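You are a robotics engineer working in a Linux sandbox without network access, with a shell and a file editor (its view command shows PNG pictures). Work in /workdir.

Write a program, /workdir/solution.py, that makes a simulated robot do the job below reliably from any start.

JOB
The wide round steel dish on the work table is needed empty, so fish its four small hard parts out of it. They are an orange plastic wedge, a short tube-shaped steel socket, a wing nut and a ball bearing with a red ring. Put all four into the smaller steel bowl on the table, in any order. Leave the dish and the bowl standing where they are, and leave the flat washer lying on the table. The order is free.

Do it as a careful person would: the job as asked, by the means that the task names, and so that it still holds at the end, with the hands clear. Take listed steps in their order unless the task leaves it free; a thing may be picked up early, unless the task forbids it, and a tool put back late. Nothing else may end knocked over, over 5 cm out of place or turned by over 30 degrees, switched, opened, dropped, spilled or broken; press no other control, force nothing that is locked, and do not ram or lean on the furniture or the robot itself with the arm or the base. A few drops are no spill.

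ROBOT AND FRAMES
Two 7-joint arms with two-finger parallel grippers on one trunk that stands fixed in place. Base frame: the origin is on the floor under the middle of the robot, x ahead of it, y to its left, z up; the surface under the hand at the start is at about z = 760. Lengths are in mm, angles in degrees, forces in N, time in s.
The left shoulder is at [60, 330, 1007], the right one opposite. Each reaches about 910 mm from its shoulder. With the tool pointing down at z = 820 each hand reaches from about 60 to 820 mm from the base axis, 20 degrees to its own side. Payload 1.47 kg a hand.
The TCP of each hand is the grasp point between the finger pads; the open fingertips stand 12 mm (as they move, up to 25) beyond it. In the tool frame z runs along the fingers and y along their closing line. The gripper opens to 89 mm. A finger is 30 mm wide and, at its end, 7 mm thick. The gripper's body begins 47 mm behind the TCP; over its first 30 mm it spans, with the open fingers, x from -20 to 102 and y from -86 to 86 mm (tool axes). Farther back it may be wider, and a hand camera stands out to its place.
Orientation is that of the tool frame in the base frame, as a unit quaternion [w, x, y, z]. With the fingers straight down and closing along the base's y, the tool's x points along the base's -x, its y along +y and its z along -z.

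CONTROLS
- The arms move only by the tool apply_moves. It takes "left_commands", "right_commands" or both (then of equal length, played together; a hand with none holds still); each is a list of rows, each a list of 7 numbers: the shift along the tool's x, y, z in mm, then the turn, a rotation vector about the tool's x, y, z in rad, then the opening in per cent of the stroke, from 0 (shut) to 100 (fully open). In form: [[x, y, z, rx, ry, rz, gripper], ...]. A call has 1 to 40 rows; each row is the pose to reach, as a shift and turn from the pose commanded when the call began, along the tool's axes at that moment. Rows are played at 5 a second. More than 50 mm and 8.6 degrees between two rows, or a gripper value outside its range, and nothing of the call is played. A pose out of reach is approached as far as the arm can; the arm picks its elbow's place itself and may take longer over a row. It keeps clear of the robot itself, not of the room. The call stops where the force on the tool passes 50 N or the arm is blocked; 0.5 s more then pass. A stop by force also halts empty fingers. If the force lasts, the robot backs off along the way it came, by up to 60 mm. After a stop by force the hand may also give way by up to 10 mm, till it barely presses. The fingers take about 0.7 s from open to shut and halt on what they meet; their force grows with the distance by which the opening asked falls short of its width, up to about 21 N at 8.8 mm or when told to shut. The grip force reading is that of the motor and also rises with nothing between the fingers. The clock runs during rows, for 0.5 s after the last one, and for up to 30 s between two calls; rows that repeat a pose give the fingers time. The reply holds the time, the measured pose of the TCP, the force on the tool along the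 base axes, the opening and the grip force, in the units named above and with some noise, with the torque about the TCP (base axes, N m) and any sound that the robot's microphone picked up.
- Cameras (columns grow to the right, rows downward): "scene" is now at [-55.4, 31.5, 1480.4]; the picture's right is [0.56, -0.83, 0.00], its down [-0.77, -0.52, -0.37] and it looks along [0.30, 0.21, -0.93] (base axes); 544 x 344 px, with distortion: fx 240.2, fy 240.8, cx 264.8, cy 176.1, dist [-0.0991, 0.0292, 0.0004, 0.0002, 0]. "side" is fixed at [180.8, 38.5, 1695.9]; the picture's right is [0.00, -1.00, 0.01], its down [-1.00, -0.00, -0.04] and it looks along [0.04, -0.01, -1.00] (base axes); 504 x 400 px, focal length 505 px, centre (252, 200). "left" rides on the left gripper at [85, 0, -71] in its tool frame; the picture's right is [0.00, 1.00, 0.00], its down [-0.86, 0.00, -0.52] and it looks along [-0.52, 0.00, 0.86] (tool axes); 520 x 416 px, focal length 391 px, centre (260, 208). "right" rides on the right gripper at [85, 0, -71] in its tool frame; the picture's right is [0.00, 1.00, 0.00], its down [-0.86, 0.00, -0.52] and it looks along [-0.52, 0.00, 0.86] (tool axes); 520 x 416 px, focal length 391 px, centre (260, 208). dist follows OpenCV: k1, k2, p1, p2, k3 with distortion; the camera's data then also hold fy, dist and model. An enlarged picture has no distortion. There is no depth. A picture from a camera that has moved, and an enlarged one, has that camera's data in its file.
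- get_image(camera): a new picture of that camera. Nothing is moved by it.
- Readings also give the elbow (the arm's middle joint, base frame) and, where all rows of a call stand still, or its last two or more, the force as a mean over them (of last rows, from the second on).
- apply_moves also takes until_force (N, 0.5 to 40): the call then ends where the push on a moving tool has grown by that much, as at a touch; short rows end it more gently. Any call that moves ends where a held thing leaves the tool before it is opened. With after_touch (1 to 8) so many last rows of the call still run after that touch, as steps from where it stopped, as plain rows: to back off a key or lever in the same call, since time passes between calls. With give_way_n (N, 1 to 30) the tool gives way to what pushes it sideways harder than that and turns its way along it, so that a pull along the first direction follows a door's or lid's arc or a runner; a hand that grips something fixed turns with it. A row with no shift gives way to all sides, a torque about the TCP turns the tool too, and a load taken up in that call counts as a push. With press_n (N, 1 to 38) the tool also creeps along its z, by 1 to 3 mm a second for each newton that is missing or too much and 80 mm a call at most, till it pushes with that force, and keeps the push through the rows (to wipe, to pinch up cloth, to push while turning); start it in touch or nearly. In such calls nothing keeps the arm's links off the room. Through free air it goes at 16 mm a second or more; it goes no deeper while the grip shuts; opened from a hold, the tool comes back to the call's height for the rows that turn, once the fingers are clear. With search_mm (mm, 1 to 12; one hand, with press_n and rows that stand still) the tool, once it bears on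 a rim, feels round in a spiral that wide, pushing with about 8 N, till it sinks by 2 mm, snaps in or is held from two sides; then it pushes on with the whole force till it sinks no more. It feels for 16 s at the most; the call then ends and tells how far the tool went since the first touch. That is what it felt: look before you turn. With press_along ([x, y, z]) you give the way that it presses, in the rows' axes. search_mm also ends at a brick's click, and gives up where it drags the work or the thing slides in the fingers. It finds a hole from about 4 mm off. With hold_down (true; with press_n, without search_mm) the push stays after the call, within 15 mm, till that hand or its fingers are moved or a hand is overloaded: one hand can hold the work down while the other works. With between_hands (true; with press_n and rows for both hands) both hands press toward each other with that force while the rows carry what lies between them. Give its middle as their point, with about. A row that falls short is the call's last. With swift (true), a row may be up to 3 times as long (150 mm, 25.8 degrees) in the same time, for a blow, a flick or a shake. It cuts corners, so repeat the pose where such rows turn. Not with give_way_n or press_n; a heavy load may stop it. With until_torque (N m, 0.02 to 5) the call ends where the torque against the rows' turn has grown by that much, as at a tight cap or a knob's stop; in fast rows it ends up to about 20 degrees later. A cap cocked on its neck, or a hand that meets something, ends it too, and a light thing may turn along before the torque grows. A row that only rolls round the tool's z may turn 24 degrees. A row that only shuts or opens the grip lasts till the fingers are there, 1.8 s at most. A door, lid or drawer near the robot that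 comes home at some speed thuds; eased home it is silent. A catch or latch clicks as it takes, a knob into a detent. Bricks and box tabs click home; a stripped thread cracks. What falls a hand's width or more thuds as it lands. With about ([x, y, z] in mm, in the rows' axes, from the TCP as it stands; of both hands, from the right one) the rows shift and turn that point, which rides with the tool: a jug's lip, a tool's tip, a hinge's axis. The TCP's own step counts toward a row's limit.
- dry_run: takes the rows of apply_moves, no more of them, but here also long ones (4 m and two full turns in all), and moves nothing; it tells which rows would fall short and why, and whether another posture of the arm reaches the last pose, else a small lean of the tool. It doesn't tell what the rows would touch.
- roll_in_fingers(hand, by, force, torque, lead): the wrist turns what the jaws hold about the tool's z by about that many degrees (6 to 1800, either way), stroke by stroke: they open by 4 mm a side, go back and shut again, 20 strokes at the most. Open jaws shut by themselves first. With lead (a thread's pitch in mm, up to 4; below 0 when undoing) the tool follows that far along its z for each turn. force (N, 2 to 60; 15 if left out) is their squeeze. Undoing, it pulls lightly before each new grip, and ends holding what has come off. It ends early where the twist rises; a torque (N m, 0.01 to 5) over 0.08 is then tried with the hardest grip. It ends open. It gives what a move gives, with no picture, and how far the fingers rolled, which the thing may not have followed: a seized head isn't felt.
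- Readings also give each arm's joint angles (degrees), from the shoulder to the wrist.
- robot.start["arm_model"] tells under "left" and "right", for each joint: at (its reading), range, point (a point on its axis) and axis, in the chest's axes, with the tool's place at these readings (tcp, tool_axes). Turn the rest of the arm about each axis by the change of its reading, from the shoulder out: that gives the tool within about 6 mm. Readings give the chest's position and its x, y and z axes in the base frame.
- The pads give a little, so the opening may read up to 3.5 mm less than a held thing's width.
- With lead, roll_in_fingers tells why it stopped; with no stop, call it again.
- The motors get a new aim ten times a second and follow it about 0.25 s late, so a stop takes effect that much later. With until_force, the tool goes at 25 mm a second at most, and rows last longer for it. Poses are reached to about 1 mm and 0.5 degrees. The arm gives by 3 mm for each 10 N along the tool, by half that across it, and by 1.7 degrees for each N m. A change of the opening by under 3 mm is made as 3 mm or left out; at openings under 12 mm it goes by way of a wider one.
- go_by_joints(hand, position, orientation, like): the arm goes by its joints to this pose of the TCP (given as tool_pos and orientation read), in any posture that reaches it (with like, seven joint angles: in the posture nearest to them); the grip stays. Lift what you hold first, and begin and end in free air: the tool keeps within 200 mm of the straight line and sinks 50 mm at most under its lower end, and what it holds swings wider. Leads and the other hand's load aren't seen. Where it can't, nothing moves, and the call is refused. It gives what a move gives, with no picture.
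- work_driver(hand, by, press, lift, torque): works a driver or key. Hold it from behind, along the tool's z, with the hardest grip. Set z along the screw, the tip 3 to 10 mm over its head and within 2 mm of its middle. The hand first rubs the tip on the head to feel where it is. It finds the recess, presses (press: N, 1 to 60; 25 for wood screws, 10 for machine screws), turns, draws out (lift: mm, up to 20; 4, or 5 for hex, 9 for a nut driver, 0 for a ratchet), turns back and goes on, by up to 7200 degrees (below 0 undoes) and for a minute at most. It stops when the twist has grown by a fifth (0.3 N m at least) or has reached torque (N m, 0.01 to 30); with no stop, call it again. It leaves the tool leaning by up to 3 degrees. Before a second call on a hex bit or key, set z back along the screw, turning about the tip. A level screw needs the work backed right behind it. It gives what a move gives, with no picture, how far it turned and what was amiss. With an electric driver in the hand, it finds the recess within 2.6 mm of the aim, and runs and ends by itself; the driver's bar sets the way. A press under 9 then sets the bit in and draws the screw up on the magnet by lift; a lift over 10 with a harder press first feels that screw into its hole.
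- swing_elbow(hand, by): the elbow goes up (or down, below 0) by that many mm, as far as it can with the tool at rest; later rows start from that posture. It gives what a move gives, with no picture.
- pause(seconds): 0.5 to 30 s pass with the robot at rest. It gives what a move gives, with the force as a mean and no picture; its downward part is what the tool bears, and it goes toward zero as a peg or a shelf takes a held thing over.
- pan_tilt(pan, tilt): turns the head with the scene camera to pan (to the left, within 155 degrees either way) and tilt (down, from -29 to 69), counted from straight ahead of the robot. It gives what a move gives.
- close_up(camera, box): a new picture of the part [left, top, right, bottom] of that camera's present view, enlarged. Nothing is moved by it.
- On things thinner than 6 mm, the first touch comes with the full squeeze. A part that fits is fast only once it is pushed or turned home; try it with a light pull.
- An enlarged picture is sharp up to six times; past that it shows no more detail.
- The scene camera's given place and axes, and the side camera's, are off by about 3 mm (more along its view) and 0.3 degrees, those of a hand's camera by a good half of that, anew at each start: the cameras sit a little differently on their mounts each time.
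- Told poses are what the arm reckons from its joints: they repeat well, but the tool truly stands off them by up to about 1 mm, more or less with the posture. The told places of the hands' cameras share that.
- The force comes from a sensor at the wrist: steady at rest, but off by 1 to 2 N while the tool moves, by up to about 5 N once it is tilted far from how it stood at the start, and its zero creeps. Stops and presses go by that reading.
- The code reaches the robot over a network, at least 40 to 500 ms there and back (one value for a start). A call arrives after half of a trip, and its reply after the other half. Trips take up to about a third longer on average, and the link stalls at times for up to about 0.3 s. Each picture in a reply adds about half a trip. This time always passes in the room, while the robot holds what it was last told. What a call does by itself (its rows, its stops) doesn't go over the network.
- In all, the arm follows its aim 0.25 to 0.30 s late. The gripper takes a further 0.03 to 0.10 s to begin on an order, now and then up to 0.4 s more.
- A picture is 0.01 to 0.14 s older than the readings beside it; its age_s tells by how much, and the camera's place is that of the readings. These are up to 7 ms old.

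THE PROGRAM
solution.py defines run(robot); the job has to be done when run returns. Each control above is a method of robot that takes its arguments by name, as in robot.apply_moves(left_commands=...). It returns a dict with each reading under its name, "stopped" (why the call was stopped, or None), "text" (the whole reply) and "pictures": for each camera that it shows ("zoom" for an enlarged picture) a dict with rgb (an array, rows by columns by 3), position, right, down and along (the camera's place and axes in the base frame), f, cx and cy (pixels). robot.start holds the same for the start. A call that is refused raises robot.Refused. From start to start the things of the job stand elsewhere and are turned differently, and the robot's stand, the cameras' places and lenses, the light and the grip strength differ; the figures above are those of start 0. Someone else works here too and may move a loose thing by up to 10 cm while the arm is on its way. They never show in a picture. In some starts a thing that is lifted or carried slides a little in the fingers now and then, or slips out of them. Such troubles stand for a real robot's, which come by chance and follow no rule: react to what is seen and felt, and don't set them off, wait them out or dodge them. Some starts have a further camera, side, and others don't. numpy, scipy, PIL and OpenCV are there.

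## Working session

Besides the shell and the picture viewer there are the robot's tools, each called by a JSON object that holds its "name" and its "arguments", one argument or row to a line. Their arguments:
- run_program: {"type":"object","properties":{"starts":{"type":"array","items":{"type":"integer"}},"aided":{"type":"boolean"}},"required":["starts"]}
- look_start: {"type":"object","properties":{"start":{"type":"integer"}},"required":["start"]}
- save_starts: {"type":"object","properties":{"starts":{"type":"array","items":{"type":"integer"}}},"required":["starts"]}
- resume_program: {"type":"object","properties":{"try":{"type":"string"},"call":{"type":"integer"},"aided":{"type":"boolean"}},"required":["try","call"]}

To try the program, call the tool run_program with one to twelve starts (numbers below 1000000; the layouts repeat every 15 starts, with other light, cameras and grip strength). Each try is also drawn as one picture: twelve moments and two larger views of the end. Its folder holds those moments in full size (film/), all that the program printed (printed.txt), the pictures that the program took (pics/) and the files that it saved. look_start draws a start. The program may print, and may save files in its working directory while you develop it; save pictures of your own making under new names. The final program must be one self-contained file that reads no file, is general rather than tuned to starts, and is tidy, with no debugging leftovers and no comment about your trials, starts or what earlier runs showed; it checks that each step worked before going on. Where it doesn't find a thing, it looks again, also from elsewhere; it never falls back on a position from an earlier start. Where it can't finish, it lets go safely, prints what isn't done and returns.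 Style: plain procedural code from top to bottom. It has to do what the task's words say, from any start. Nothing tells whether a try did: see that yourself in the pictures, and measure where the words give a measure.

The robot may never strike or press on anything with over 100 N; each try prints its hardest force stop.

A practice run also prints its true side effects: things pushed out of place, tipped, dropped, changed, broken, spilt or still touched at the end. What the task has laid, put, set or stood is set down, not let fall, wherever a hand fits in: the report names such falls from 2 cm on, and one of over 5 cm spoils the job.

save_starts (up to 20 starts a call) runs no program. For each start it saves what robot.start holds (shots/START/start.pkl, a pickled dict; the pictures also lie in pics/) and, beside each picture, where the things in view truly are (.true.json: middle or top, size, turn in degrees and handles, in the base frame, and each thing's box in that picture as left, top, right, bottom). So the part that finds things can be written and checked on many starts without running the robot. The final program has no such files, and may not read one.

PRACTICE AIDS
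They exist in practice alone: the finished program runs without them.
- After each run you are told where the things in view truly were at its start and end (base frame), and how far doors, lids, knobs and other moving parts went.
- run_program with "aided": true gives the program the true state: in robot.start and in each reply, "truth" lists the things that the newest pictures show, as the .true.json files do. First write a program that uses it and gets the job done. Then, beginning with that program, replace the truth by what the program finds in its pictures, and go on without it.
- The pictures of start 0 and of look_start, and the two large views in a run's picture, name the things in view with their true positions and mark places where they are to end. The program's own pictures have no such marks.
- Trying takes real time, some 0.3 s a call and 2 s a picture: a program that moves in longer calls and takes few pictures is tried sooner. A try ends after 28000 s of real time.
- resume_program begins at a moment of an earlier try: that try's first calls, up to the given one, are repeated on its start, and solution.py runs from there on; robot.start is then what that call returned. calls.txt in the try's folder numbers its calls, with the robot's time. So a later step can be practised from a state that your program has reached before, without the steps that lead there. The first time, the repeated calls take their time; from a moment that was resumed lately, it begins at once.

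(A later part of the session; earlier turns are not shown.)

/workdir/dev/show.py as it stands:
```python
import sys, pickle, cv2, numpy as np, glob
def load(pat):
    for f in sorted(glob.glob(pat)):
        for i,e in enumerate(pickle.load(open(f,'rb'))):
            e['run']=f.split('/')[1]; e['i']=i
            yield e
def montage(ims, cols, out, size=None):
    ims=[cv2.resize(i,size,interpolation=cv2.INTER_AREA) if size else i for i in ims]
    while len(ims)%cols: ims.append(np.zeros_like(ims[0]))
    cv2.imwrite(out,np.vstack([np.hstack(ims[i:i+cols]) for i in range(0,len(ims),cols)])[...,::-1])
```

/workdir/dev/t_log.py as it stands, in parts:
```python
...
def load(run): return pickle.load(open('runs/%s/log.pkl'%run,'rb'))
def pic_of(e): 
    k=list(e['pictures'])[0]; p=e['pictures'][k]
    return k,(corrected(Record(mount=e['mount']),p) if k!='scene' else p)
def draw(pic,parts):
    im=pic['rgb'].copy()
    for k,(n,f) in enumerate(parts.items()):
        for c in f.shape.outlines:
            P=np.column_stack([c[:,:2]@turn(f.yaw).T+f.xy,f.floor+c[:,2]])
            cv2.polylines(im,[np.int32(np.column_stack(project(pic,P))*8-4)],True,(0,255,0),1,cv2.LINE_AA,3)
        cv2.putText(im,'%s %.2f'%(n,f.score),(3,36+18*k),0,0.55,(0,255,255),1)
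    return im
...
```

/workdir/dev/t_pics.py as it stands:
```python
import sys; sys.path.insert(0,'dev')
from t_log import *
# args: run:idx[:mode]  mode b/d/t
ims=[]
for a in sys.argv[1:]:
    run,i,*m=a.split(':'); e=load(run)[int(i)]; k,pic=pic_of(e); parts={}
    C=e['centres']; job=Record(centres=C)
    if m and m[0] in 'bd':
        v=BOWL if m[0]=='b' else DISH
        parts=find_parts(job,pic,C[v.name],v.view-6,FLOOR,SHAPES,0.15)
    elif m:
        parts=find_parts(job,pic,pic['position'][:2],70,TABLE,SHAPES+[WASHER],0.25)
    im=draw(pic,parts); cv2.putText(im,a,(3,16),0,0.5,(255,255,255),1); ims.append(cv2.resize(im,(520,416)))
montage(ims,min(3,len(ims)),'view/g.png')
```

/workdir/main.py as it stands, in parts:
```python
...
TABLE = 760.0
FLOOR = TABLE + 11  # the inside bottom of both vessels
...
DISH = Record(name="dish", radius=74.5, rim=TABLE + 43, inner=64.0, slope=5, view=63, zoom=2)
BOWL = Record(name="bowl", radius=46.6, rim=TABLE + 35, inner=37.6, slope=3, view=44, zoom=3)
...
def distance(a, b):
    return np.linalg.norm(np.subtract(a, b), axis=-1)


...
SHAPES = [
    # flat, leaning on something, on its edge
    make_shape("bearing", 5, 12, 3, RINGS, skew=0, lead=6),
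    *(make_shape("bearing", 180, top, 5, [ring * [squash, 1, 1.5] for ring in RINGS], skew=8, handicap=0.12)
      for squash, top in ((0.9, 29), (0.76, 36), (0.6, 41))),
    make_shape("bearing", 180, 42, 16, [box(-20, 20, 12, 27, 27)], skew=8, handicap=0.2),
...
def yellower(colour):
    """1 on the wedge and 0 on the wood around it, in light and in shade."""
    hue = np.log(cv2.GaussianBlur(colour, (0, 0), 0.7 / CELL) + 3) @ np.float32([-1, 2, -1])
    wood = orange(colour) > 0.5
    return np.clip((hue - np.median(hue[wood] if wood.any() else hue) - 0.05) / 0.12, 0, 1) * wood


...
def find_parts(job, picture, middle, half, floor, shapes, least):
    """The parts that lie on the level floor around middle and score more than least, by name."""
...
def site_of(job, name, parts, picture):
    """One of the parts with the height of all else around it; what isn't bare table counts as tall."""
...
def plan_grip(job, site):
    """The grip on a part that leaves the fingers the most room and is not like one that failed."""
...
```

{"name": "run_program", "arguments": {
  "starts": [5,8,10],
  "aided": true
}}

```text
start 5: the program ran to its end; ended at 476 s after 219 calls; force stops 0; side effects: none; picture: runs/012_start5/film.png
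truly, at the start (base frame, mm): printed wedge middle [394.0, -242.0, 775.0], turned -90.0 degrees; magnetic parts bowl middle [382.0, 197.0, 777.0], turned 4.0 degrees; socket middle [448.0, -243.0, 785.0], turned -90.0 degrees; wing nut middle [392.0, -189.0, 781.0], turned -90.0 degrees; ball bearing middle [444.0, -189.0, 777.0], turned -90.0 degrees; close key middle [568.0, -353.0, 820.0], slid to -0.0 (shut 0.0, open 3.0); cycle key middle [568.0, -386.0, 820.0], slid to -0.0 (shut 0.0, open 3.0); mode switch middle [570.0, -426.0, 823.0], slid to 0.0 (shut 0.0, open 16.0); open key middle [568.0, -320.0, 820.0], slid to -0.0 (shut 0.0, open 3.0); driver power switch middle [612.0, -426.0, 823.0], slid to 0.0 (shut 0.0, open 16.0); claw driver middle [590.0, -380.0, 788.0], turned -90.0 degrees; washer middle [380.0, -435.0, 761.0], turned -90.0 degrees; kitchen scale tare button middle [564.0, 165.0, 779.0], slid to -0.0 (shut 0.0, open 2.0); sorting dish middle [420.0, -215.0, 781.0], turned -90.0 degrees; motor plug middle [661.0, 40.0, 768.0], turned -90.0 degrees; wooden test cylinder middle [730.0, -305.0, 815.0], turned -90.0 degrees
truly, at the end (base frame, mm): printed wedge middle [400.0, 188.0, 784.0], turned 160.0 degrees; magnetic parts bowl middle [378.0, 198.0, 777.0], turned 6.0 degrees; socket middle [353.0, 183.0, 785.0], turned 141.0 degrees; wing nut middle [360.0, 209.0, 776.0], turned -123.0 degrees; ball bearing middle [391.0, 195.0, 777.0], turned 84.0 degrees; sorting dish middle [420.0, -215.0, 781.0], turned -90.0 degrees; open key middle [568.0, -320.0, 820.0], slid to -0.0 (shut 0.0, open 3.0); claw driver middle [590.0, -380.0, 788.0], turned -90.0 degrees; washer middle [380.0, -435.0, 761.0], turned -90.0 degrees; wooden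 test cylinder middle [730.0, -305.0, 815.0], turned -90.0 degrees; steel base plate middle [573.0, -572.0, 766.0], turned -90.0 degrees; motor lead middle [742.0, -106.0, 763.0]; driver mains cord middle [816.0, -323.0, 917.0]; motor plug middle [661.0, 40.0, 768.0], turned -90.0 degrees
truly, parts that move: close key slides from 0 (shut) to 3 (open) mm: -0 at the start, -0 to -0 on the way, -0 at the end; cycle key slides from 0 (shut) to 3 (open) mm: -0 at the start, -0 to -0 on the way, -0 at the end; mode switch slides from 0 (shut) to 16 (open) mm: 0 at the start, 0 to 0 on the way, 0 at the end; open key slides from 0 (shut) to 3 (open) mm: -0 at the start, -0 to -0 on the way, -0 at the end; driver power switch slides from 0 (shut) to 16 (open) mm: 0 at the start, 0 to 0 on the way, 0 at the end; kitchen scale tare button slides from 0 (shut) to 2 (open) mm: -0 at the start, -0 to -0 on the way, -0 at the end
All four parts are in the bowl.
<go> <go> <go> right scene 3.0 3.6 mount [ 0.5 -0.5  0.6] 
  bearing #0 D s0.85 e1.4 t0 m5.5 o6 gap41.6 FORCED0.16 
  search bearing 160 found 
  bearing #0 T s0.85 e0.8 t180 m5.6 o-6 gap41.1 h0/0 
  socket #9 D s0.73 e0.4 t0 m5.6 o0 gap19.1 FORCED0.21 
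  search socket 160 found 
  socket #10 T s0.54 e3.1 t90 m2.5 o-8 gap16.7 h12/14 
  wing nut #5 D s0.64 e0.9 t0 m5.4 o0 gap12.8 FORCED0.14 
  search wing nut 160 found 
  wing nut #8 T s0.71 e1.3 t114 m2.7 o-2 gap28.4 STOP[stopped in row 10 (right hand): the held thing left the tool] 
  search wing nut 160 found 
  wing nut #7 T s0.59 e1.0 t114 m5.6 o0 F [-0. -2.  8.] <go> STOP[stopped (right hand): the held thing left the tool; the comm] LOST 
  search wing nut 160 found 
  wing nut #7 T s0.76 e0.9 t90 m5.4 o0 gap18.7 h14/14 
  wedge #11 D s0.94 e1.1 t0 m4.7 o-4 gap16.1 FORCED0.23 
  search wedge 800 found 
  wedge #11 T s0.88 e1.4 t156 m5.6 o0 gap16.1 h12/12 
  end {'bearing': (13, 6), 'socket': (29, 14), 'wing nut': (21, 5), 'wedge': (24, 13)} [0.76, 0.71, 0.62, 0.56] clock 475.3 cpu 145

start 8: the program ran to its end; ended at 419 s after 215 calls; force stops 0; side effects: none; picture: runs/012_start8/film.png
truly, at the start (base frame, mm): printed wedge middle [344.0, -274.0, 775.0], turned -90.0 degrees; magnetic parts bowl middle [446.0, 86.0, 777.0], turned -105.0 degrees; socket middle [398.0, -275.0, 785.0], turned -90.0 degrees; wing nut middle [342.0, -221.0, 781.0], turned -90.0 degrees; ball bearing middle [394.0, -221.0, 777.0], turned -90.0 degrees; mode switch middle [520.0, -376.0, 823.0], slid to 0.0 (shut 0.0, open 16.0); cycle key middle [518.0, -336.0, 820.0], slid to -0.0 (shut 0.0, open 3.0); driver power switch middle [562.0, -376.0, 823.0], slid to 0.0 (shut 0.0, open 16.0); washer middle [330.0, -467.0, 761.0], turned -90.0 degrees; close key middle [518.0, -303.0, 820.0], slid to -0.0 (shut 0.0, open 3.0); steel base plate middle [523.0, -522.0, 766.0], turned -90.0 degrees; motor plug middle [611.0, 90.0, 768.0], turned -90.0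 degrees; kitchen scale tare button middle [514.0, 215.0, 779.0], slid to -0.0 (shut 0.0, open 2.0); claw driver middle [540.0, -330.0, 788.0], turned -90.0 degrees; open key middle [518.0, -270.0, 820.0], slid to -0.0 (shut 0.0, open 3.0); plain carton middle [732.0, -648.0, 1020.0], turned -62.0 degrees
truly, at the end (base frame, mm): printed wedge middle [442.0, 106.0, 779.0], turned -170.0 degrees; magnetic parts bowl middle [444.0, 84.0, 777.0], turned -105.0 degrees; socket middle [464.0, 74.0, 791.0], turned -174.0 degrees; wing nut middle [427.0, 73.0, 781.0], turned 109.0 degrees; ball bearing middle [458.0, 79.0, 777.0], turned 33.0 degrees; open key middle [518.0, -270.0, 820.0], slid to -0.0 (shut 0.0, open 3.0); close key middle [518.0, -303.0, 820.0], slid to -0.0 (shut 0.0, open 3.0); sorting dish middle [364.0, -249.0, 781.0], turned -87.0 degrees; cycle key middle [518.0, -336.0, 820.0], slid to -0.0 (shut 0.0, open 3.0); mode switch middle [520.0, -376.0, 823.0], slid to 0.0 (shut 0.0, open 16.0); claw driver middle [540.0, -330.0, 788.0], turned -90.0 degrees; washer middle [330.0, -467.0, 761.0], turned -90.0 degrees; wooden test cylinder middle [680.0, -255.0, 815.0], turned -90.0 degrees; steel base plate middle [523.0, -522.0, 766.0], turned -90.0 degrees; driver mains cord middle [765.0, -273.0, 917.0]; motor lead middle [692.0, -56.0, 763.0]
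truly, parts that move: mode switch slides from 0 (shut) to 16 (open) mm: 0 at the start, 0 to 0 on the way, 0 at the end; cycle key slides from 0 (shut) to 3 (open) mm: -0 at the start, -0 to -0 on the way, -0 at the end; driver power switch slides from 0 (shut) to 16 (open) mm: 0 at the start, 0 to 0 on the way, 0 at the end; close key slides from 0 (shut) to 3 (open) mm: -0 at the start, -0 to -0 on the way, -0 at the end; kitchen scale tare button slides from 0 (shut) to 2 (open) mm: -0 at the start, -0 to -0 on the way, -0 at the end; open key slides from 0 (shut) to 3 (open) mm: -0 at the start, -0 to -0 on the way, -0 at the end
All four parts are in the bowl.
<go> <go> <go> right scene 12.0 14.1 mount [1.1 1.8 0.5] 
  bearing #0 D s0.88 e1.3 t0 m5.5 o6 gap41.8 FORCED0.14 
  search bearing 160 found 
  bearing #0 T s0.87 e0.9 t180 m5.6 o-6 FAIL 
  search bearing 160 found 
  bearing #0 T s0.87 e0.7 t180 m5.6 o-6 gap41.8 h0/0 
  socket #9 D s0.65 e1.1 t0 m5.6 o0 gap19.1 FORCED0.24 
  search socket 160 found 
  socket #10 T s0.66 e0.6 t90 m1.6 o-12 doubt 
  search socket 160 found 
  socket #10 T s0.66 e0.6 t90 m0.5 o-14 gap23.0 h12/12 
  wing nut #5 D s0.61 e0.1 t0 m4.7 o4 gap13.0 FORCED0.17 
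  search wing nut 160 found 
  wing nut #5 T s0.74 e1.5 t0 m3.3 o-2 gap14.0 h9/9 
  wedge #11 D s0.92 e0.9 t0 m4.2 o-6 gap16.6 FORCED0.26 
  search wedge 800 found 
  wedge #13 T s0.57 e4.9 t90 m5.4 o0 gap9.4 h10/10 
  end {'bearing': (14, 6), 'socket': (22, 20), 'wing nut': (20, 10), 'wedge': (22, 8)} [0.64, 0.7, 0.59, 0.44] clock 418.8 cpu 157

start 10: the program ran to its end; ended at 625 s after 291 calls; force stops 0; side effects: sorting dish was to be left alone; picture: runs/012_start10/film.png
truly, at the start (base frame, mm): printed wedge middle [344.0, 72.0, 775.0], turned -90.0 degrees; magnetic parts bowl middle [361.0, 290.0, 777.0], turned -105.0 degrees; socket middle [398.0, 71.0, 785.0], turned -90.0 degrees; wing nut middle [342.0, 125.0, 781.0], turned -90.0 degrees; ball bearing middle [394.0, 125.0, 777.0], turned -90.0 degrees; sorting dish middle [370.0, 99.0, 781.0], turned -90.0 degrees; motor plug middle [611.0, 90.0, 768.0], turned -90.0 degrees; kitchen scale tare button middle [514.0, 215.0, 779.0], slid to -0.0 (shut 0.0, open 2.0); washer middle [330.0, -121.0, 761.0], turned -90.0 degrees; kitchen scale middle [600.0, 270.0, 769.0], turned -90.0 degrees; open key middle [518.0, -270.0, 820.0], slid to -0.0 (shut 0.0, open 3.0); motor lead middle [692.0, -56.0, 763.0]; wire brush middle [700.0, 138.0, 780.0], turned 0.0 degrees; close key middle [518.0, -303.0, 820.0], slid to -0.0 (shut 0.0, open 3.0); microfibre cloth middle [721.0, 569.0, 763.0], its own corners [[556.0, 738.0, 764.0], [553.0, 415.0, 763.0], [876.0, 406.0, 764.0], [879.0, 730.0, 763.0]], 100% lying open; wooden test cylinder middle [680.0, -255.0, 815.0], turned -90.0 degrees
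truly, at the end (base frame, mm): printed wedge middle [349.0, 302.0, 775.0], turned 136.0 degrees; magnetic parts bowl middle [368.0, 288.0, 777.0], turned -108.0 degrees; socket middle [368.0, 144.0, 779.0], turned 97.0 degrees; wing nut middle [359.0, 272.0, 781.0], turned -105.0 degrees; ball bearing middle [347.0, 57.0, 777.0], turned -75.0 degrees; sorting dish middle [368.0, 95.0, 781.0], turned -93.0 degrees; kitchen scale tare button middle [514.0, 215.0, 779.0], slid to -0.0 (shut 0.0, open 2.0); motor plug middle [611.0, 90.0, 768.0], turned -90.0 degrees; kitchen scale middle [600.0, 270.0, 769.0], turned -90.0 degrees; washer middle [330.0, -121.0, 761.0], turned -90.0 degrees; mode switch middle [520.0, -376.0, 823.0], slid to 0.0 (shut 0.0, open 16.0); cycle key middle [518.0, -336.0, 820.0], slid to -0.0 (shut 0.0, open 3.0); driver power switch middle [562.0, -376.0, 823.0], slid to 0.0 (shut 0.0, open 16.0); close key middle [518.0, -303.0, 820.0], slid to -0.0 (shut 0.0, open 3.0); wire brush middle [700.0, 138.0, 780.0], turned 0.0 degrees; steel base plate middle [523.0, -522.0, 766.0], turned -90.0 degrees
truly, parts that move: kitchen scale tare button slides from 0 (shut) to 2 (open) mm: -0 at the start, -0 to -0 on the way, -0 at the end; open key slides from 0 (shut) to 3 (open) mm: -0 at the start, -0 to -0 on the way, -0 at the end; close key slides from 0 (shut) to 3 (open) mm: -0 at the start, -0 to -0 on the way, -0 at the end; cycle key slides from 0 (shut) to 3 (open) mm: -0 at the start, -0 to -0 on the way, -0 at the end; mode switch slides from 0 (shut) to 16 (open) mm: 0 at the start, 0 to 0 on the way, 0 at the end; driver power switch slides from 0 (shut) to 16 (open) mm: 0 at the start, 0 to 0 on the way, 0 at the end
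Stopped: no place was found in the bowl
Not in the bowl: bearing, socket
<go> <go> <go> left scene 4.1 6.4 mount [-1.1  0.2  0.4] 
  bearing #0 D s0.73 e0.7 t0 m5.5 o-6 gap41.6 FORCED0.24 
  search bearing 160 NONE 
  socket #9 D s0.74 e1.2 t0 m5.6 o0 gap19.2 FORCED0.51 
  wedge #11 D s0.95 e1.6 t0 m4.3 o6 gap16.0 FORCED0.43 
  socket #10 D s0.65 e1.5 t90 m-3.5 o2 DRAG 
  socket #10 D s0.75 e1.3 t90 m2.4 o6 gap19.5 FORCED0.35 
  wing nut #5 D s0.72 e2.1 t0 m-1.1 o-2 F [1. 2. 4.] DRAG 
  wing nut #5 D s0.70 e1.4 t0 m4.7 o0 gap12.5 h0/0 
  wedge #11 D s0.92 e2.3 t0 m3.5 o-6 gap16.0 h0/0 
  socket #10 D s0.35 e2.3 t141 m-4.8 o0 DRAG 
  socket #10 D s0.34 e2.1 t137 m-5.0 o-2 doubt 
  search socket 160 found 
  socket #10 D s0.34 e5.6 t137 m-5.6 o-2 FAIL 
  search socket 160 found 
  socket #10 D s0.34 e7.0 t138 m-6.5 o0 DRAG 
  socket #10 D s0.33 e3.1 t136 m-5.5 o0 gap19.5 h46/0 h44/0 h47/5 h46/0 h35/5 
  end {'bearing': (231, 6), 'socket': (144, 8), 'wing nut': (18, 10), 'wedge': (23, 4)} [0.82, 0.67] clock 624.7 cpu 285
```

View /workdir/runs/012_start10/film.png

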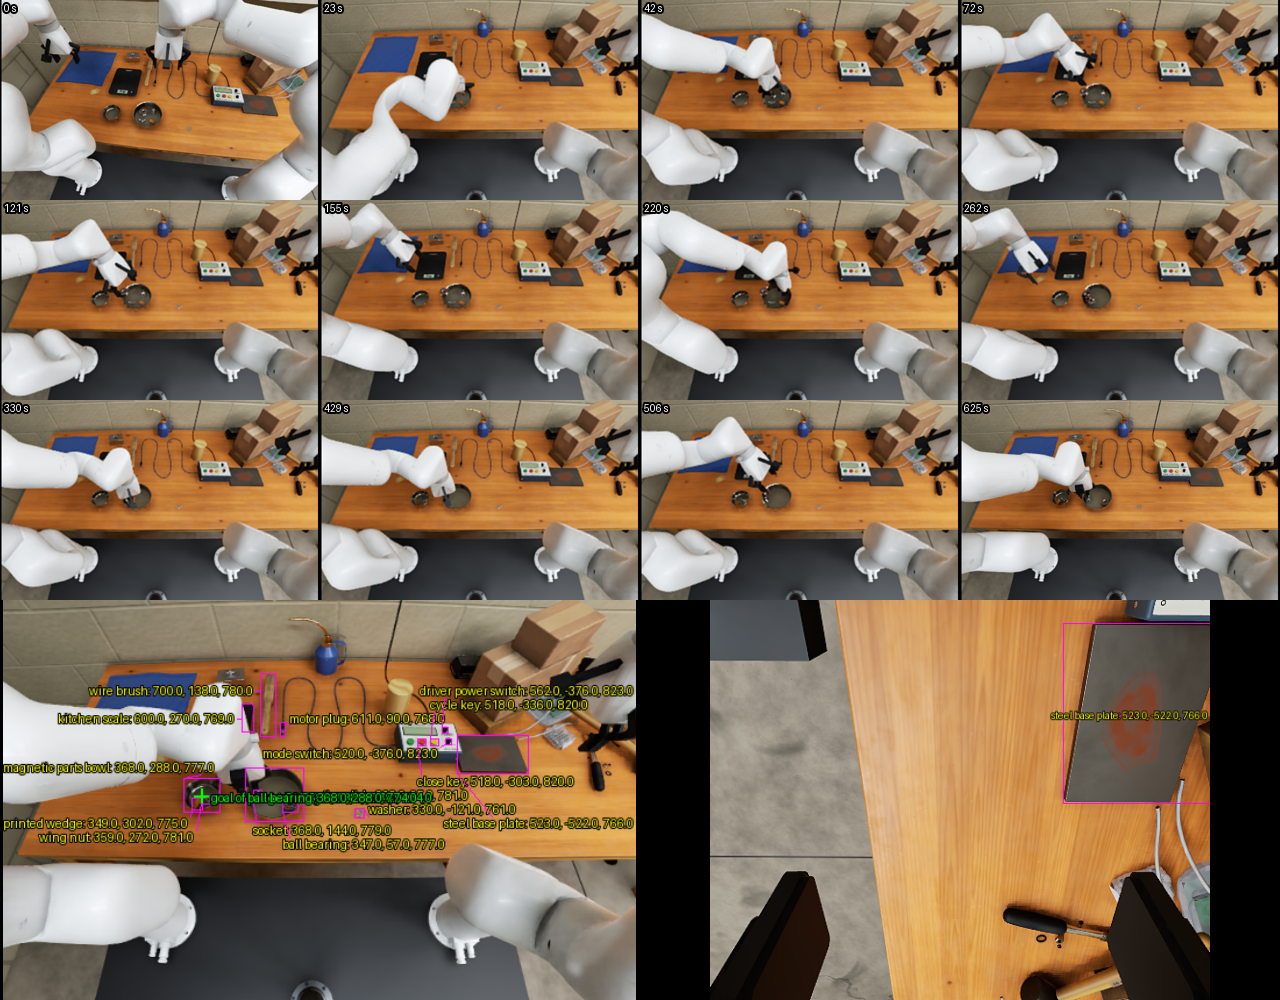

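```bash
cd /workdir && python - <<'E'
import sys; sys.path.insert(0,'dev')
from t_log import *
L=load('012_start10')
for i,e in enumerate(L):
    k,p=pic_of(e); T=e['truth']
    if k=='zoom' and 700<p['f']<850 and distance(p['position'][:2],e['centres']['dish'])<10 or i>len(L)-10: print(i,k,e['clock'],'dish',T['sorting dish']['centre'],T['sorting dish']['tilt'],'bearing',T['ball bearing']['centre'],T['ball bearing']['tilt'],'socket',T['socket']['centre'],T['socket']['tilt'])
E
tail -32 runs/012_start10/calls.txt | cut -c1-150
```

```text
8 zoom 34.4 dish [370.0, 99.0, 781.0] 0 bearing [394.0, 125.0, 777.0] 0 socket [398.0, 71.0, 785.0] 0
13 zoom 57.5 dish [370.0, 99.0, 781.0] 0 bearing [389.0, 165.0, 809.0] 0 socket [398.0, 71.0, 785.0] 0
44 zoom 234.8 dish [370.0, 99.0, 781.0] 0 bearing [387.0, 150.0, 791.0] 53 socket [362.0, 125.0, 779.0] 90
49 zoom 268.0 dish [370.0, 99.0, 781.0] 0 bearing [387.0, 150.0, 791.0] 53 socket [362.0, 125.0, 779.0] 90
53 zoom 294.9 dish [370.0, 99.0, 781.0] 0 bearing [387.0, 150.0, 791.0] 53 socket [371.0, 110.0, 779.0] 90
58 zoom 321.8 dish [370.0, 99.0, 781.0] 0 bearing [387.0, 150.0, 791.0] 53 socket [352.0, 154.0, 787.0] 141
62 zoom 347.0 dish [370.0, 99.0, 781.0] 0 bearing [387.0, 150.0, 791.0] 53 socket [352.0, 153.0, 787.0] 141
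68 zoom 381.7 dish [370.0, 99.0, 781.0] 0 bearing [387.0, 150.0, 791.0] 53 socket [352.0, 153.0, 787.0] 141
74 zoom 420.1 dish [370.0, 99.0, 781.0] 0 bearing [387.0, 150.0, 791.0] 53 socket [352.0, 153.0, 787.0] 141
78 zoom 440.4 dish [370.0, 99.0, 781.0] 0 bearing [387.0, 150.0, 791.0] 53 socket [353.0, 153.0, 787.0] 137
83 zoom 459.8 dish [370.0, 99.0, 781.0] 0 bearing [387.0, 150.0, 791.0] 53 socket [353.0, 153.0, 787.0] 137
91 zoom 493.9 dish [370.0, 99.0, 781.0] 0 bearing [387.0, 150.0, 791.0] 53 socket [353.0, 153.0, 787.0] 138
99 zoom 530.6 dish [370.0, 99.0, 781.0] 0 bearing [387.0, 150.0, 791.0] 53 socket [354.0, 153.0, 787.0] 136
111 left 590.2 dish [307.0, 308.0, 810.0] 13 bearing [286.0, 343.0, 798.0] 13 socket [362.0, 302.0, 835.0] 141
112 left 592.2 dish [339.0, 344.0, 909.0] 31 bearing [335.0, 379.0, 885.0] 31 socket [387.0, 316.0, 932.0] 165
113 left 593.9 dish [327.0, 207.0, 909.0] 30 bearing [315.0, 240.0, 885.0] 30 socket [381.0, 191.0, 932.0] 165
114 left 595.7 dish [437.0, 319.0, 910.0] 30 bearing [412.0, 344.0, 886.0] 30 socket [493.0, 327.0, 933.0] 165
115 left 597.8 dish [335.0, 472.0, 910.0] 30 bearing [330.0, 507.0, 886.0] 30 socket [386.0, 447.0, 934.0] 166
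116 left 599.2 dish [342.0, 355.0, 910.0] 30 bearing [338.0, 390.0, 886.0] 30 socket [391.0, 328.0, 934.0] 165
117 left 604.4 dish [399.0, 240.0, 813.0] 13 bearing [373.0, 208.0, 803.0] 13 socket [388.0, 294.0, 839.0] 140
118 left 611.6 dish [346.0, 350.0, 811.0] 13 bearing [354.0, 390.0, 798.0] 13 socket [377.0, 304.0, 835.0] 140
119 left 613.5 dish [342.0, 348.0, 911.0] 32 bearing [333.0, 383.0, 887.0] 32 socket [392.0, 321.0, 933.0] 165
260 581.4 s get_image
261 583.4 s apply_moves
262 583.5 s get_image
263 585.6 s apply_moves
264 585.7 s get_image
265 586.8 s apply_moves
266 587.6 s apply_moves
267 590.2 s apply_moves
268 590.3 s get_image
269 592.2 s apply_moves
270 592.3 s get_image
271 593.9 s apply_moves
272 594.0 s get_image
273 595.7 s apply_moves
274 595.9 s get_image
275 597.8 s apply_moves
276 597.9 s get_image
277 599.2 s apply_moves
278 599.3 s get_image
279 604.4 s apply_moves
280 604.5 s get_image
281 605.6 s apply_moves
282 606.5 s apply_moves
283 611.6 s apply_moves
284 611.7 s get_image
285 613.5 s apply_moves
286 613.6 s get_image
287 615.1 s apply_moves
288 619.8 s apply_moves
289 622.3 s apply_moves
290 623.4 s apply_moves
291 624.7 s apply_moves
```

```bash
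cd /workdir && python dev/t_pics.py 012_start10:13:d 012_start10:44:d 012_start10:58:d 012_start10:99:d 012_start10:102 012_start10:103; python - <<'E'
import sys; sys.path.insert(0,'dev')
from t_log import *
L=load('012_start10')
e=L[99]; k,pic=pic_of(e); job=Record(centres=e['centres'],side=1,failed=[])
parts=find_parts(job,pic,e['centres']['dish'],57,FLOOR,SHAPES,0.2)
site=site_of(job,'socket',parts,pic); g=plan_grip(job,site); print(parts['socket'].xy-e['centres']['dish'],parts['socket'].yaw,g.xy-e['centres']['dish'],g.yaw,g.opening,g.merit)
for i in range(99,105): print(i,list(L[i]['pictures']),L[i]['clock'],L[i]['truth']['sorting dish']['centre'],np.round(pic_of(L[i])[1]['position']))
E
grep -n "" runs/012_start5/calls.txt | sed -n '128,150p' | cut -c1-140
```

```text
[-17.5  56. ] 45 [-19.42997563  55.45495566] 20 39.6483743414472 -4.7237401871212485
99 ['zoom'] 530.6 [370.0, 99.0, 781.0] [ 370.   97. 1038.]
100 ['left'] 551.6 [384.0, 232.0, 813.0] [462. 291. 916.]
101 ['left'] 556.2 [338.0, 349.0, 908.0] [ 358.  288. 1038.]
102 ['left'] 557.9 [326.0, 212.0, 909.0] [ 359.  158. 1038.]
103 ['left'] 559.8 [436.0, 323.0, 908.0] [ 490.  291. 1038.]
104 ['left'] 561.6 [336.0, 478.0, 911.0] [ 360.  419. 1040.]
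128:128 286.1 s apply_moves
129:129 286.4 s get_image
130:130 287.1 s close_up
131:131 295.6 s apply_moves
132:132 296.8 s swing_elbow
133:133 297.1 s get_image
134:134 297.6 s close_up
135:135 303.9 s apply_moves
136:136 305.1 s swing_elbow
137:137 305.4 s get_image
138:138 305.9 s close_up
139:139 312.3 s apply_moves
140:140 313.6 s swing_elbow
141:141 313.9 s get_image
142:142 317.9 s apply_moves
143:143 319.6 s apply_moves
144:144 321.2 s apply_moves
145:145 323.1 s apply_moves
146:146 325.2 s go_by_joints
147:147 328.1 s apply_moves
148:148 331.6 s apply_moves
149:149 332.8 s swing_elbow
150:150 333.1 s get_image
```

View /workdir/view/g.png

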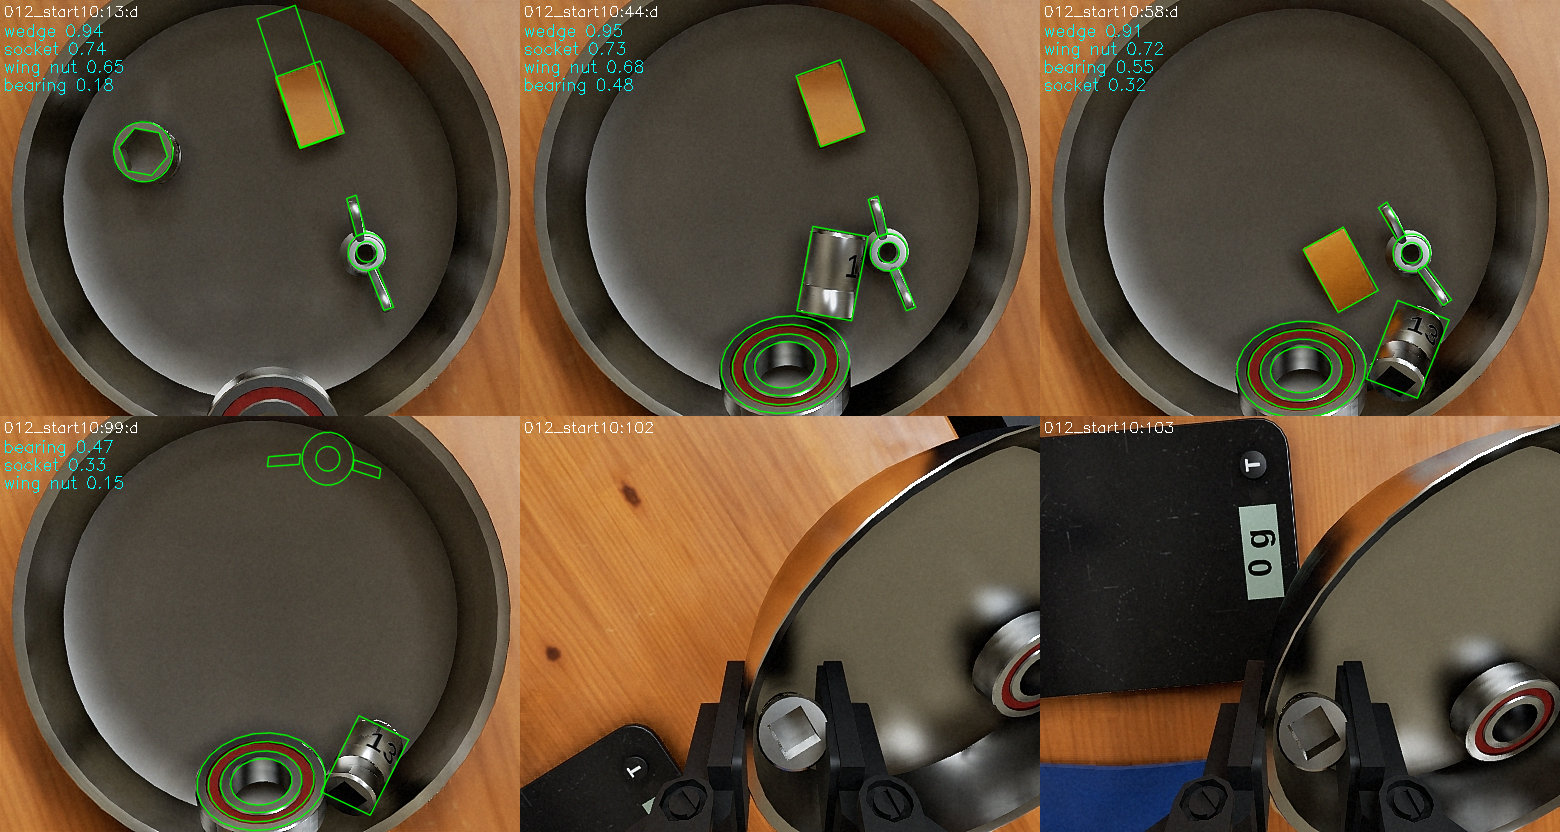

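```bash
cd /workdir && python - <<'E'
import sys; sys.path.insert(0,'dev')
from t_log import *
L=load('012_start8')
for i,e in enumerate(L[10:30],10):
    k,p=pic_of(e); T=e['truth']
    if k!='zoom': print(i,k,e['clock'],np.round(p['position']),'dish',T['sorting dish']['centre'][:2],'bearing',T['ball bearing']['centre'],T['ball bearing']['tilt'])
E
awk '$2>60 && $2<112' runs/012_start8/calls.txt | grep -v -e get_image -e close_up | tr '\n' ';' | cut -c1-900; cat /tmp/t_table.txt
```

```text
10 right 59.3 [ 447.   84. 1040.] dish [370.0, -247.0] bearing [415.0, -141.0, 766.0] 180
12 right 63.8 [ 373. -250. 1040.] dish [370.0, -247.0] bearing [415.0, -141.0, 766.0] 180
14 right 70.1 [ 399. -183. 1040.] dish [370.0, -247.0] bearing [415.0, -141.0, 766.0] 180
16 right 76.2 [ 417. -143. 1040.] dish [370.0, -247.0] bearing [415.0, -141.0, 766.0] 180
18 right 80.5 [387. -59. 913.] dish [370.0, -247.0] bearing [415.0, -141.0, 766.0] 180
19 right 89.5 [ 449.   83. 1040.] dish [370.0, -247.0] bearing [422.0, -67.0, 766.0] 180
21 right 94.6 [ 373. -249. 1039.] dish [370.0, -247.0] bearing [422.0, -67.0, 766.0] 180
23 right 104.8 [ 416. -143. 1040.] dish [370.0, -247.0] bearing [422.0, -67.0, 766.0] 180
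25 right 113.9 [ 424.  -74. 1040.] dish [370.0, -247.0] bearing [422.0, -67.0, 766.0] 180
27 right 121.0 [339. -36. 913.] dish [370.0, -247.0] bearing [422.0, -67.0, 766.0] 180
28 right 130.1 [376. 111. 915.] dish [370.0, -247.0] bearing [459.0, 81.0, 822.0] 180
29 right 139.8 [ 448.   83. 1040.] dish [370.0, -247.0] bearing [459.0, 80.0, 777.0] 180
36 63.8 s apply_moves;39 70.1 s apply_moves;42 76.2 s apply_moves;45 80.5 s apply_moves;47 84.1 s apply_moves;48 85.2 s apply_moves;49 86.2 s apply_moves;50 87.7 s apply_moves;51 89.5 s apply_moves;54 94.6 s apply_moves;57 104.8 s apply_moves;
199 821.8482871055603
bearing 0 30 low 0.80(006_12:32) 0.81(006_13:6) 0.82(008_2:33) 0.83(011_4:15) 0.83(006_13:30) | false
bearing 1 1 low 0.48(006_13:36) | false
bearing 4 0 low | false 0.45(008_4:73) 0.31(008_4:184)
socket 9 6 low 0.66(008_2:57) 0.69(008_2:48) 0.69(008_2:50) 0.70(011_7:42) 0.76(008_2:59) | false 0.39(006_14:30) 0.36(008_4:214) 0.34(008_4:205) 0.33(008_4:406)
socket 10 17 low 0.48(006_13:32) 0.52(006_16:36) 0.54(006_13:30) 0.54(006_13:36) 0.55(006_11:36) | false 0.49(008_4:277) 0.49(008_4:196) 0.47(008_4:178) 0.45(008_4:180)
wedge 11 20 low 0.39(008_4:194) 0.43(008_4:174) 0.49(008_4:43) 0.54(008_4:41) 0.59(008_4:49) | false 0.43(008_4:216) 0.42(006_14:6) 0.41(011_4:15) 0.40(006_14:30)
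wedge 12 0 low | false 0.34(008_4:281) 0.32(011_1:82)
wing nut 5 8 low 0.42(011_1:36) 0.54(011_1:38) 0.62(006_12:10) 0.63(006_13:10) 0.64(011_4:55) | false 0.31(008_4:277)
wing nut 7 5 low 0.61(006_16:10) 0.65(006_14:10) 0.66(006_15:10) 0.75(006_15:30) 0.76(006_15:34) | false 0.36(008_4:93) 0.36(008_4:71) 0.35(008_4:91) 0.35(008_4:100)
wing nut 8 2 low 0.53(006_16:12) 0.72(006_11:34) | false 0.34(008_4:285) 0.33(008_4:297) 0.33(008_4:49) 0.32(008_4:59)
```

```bash
cd /workdir && python - <<'E'
import sys; sys.path.insert(0,'dev')
from t_log import *
ims=[]
for run,i in (('006_start14',6),('011_start4',15),('008_start4',216)):
    e=load(run)[i]; T=e['truth']; pic=e['pictures']['zoom']
    job=Record(centres={v.name:np.array(T[n]['centre'][:2]) for v,n in((DISH,'sorting dish'),(BOWL,'magnetic parts bowl'))})
    f=find_parts(job,pic,pic['position'][:2],70,TABLE,[s for s in SHAPES if s.part=='wedge'],0.3)
    ims.append(draw(pic,f)); ims.append(np.uint8(np.dstack([yellower(np.float32(pic['rgb']))]*3)*255))
montage(ims[0::2]+ims[1::2],3,'view/g.png',(416,333))
E
```

```text
(no output)
```

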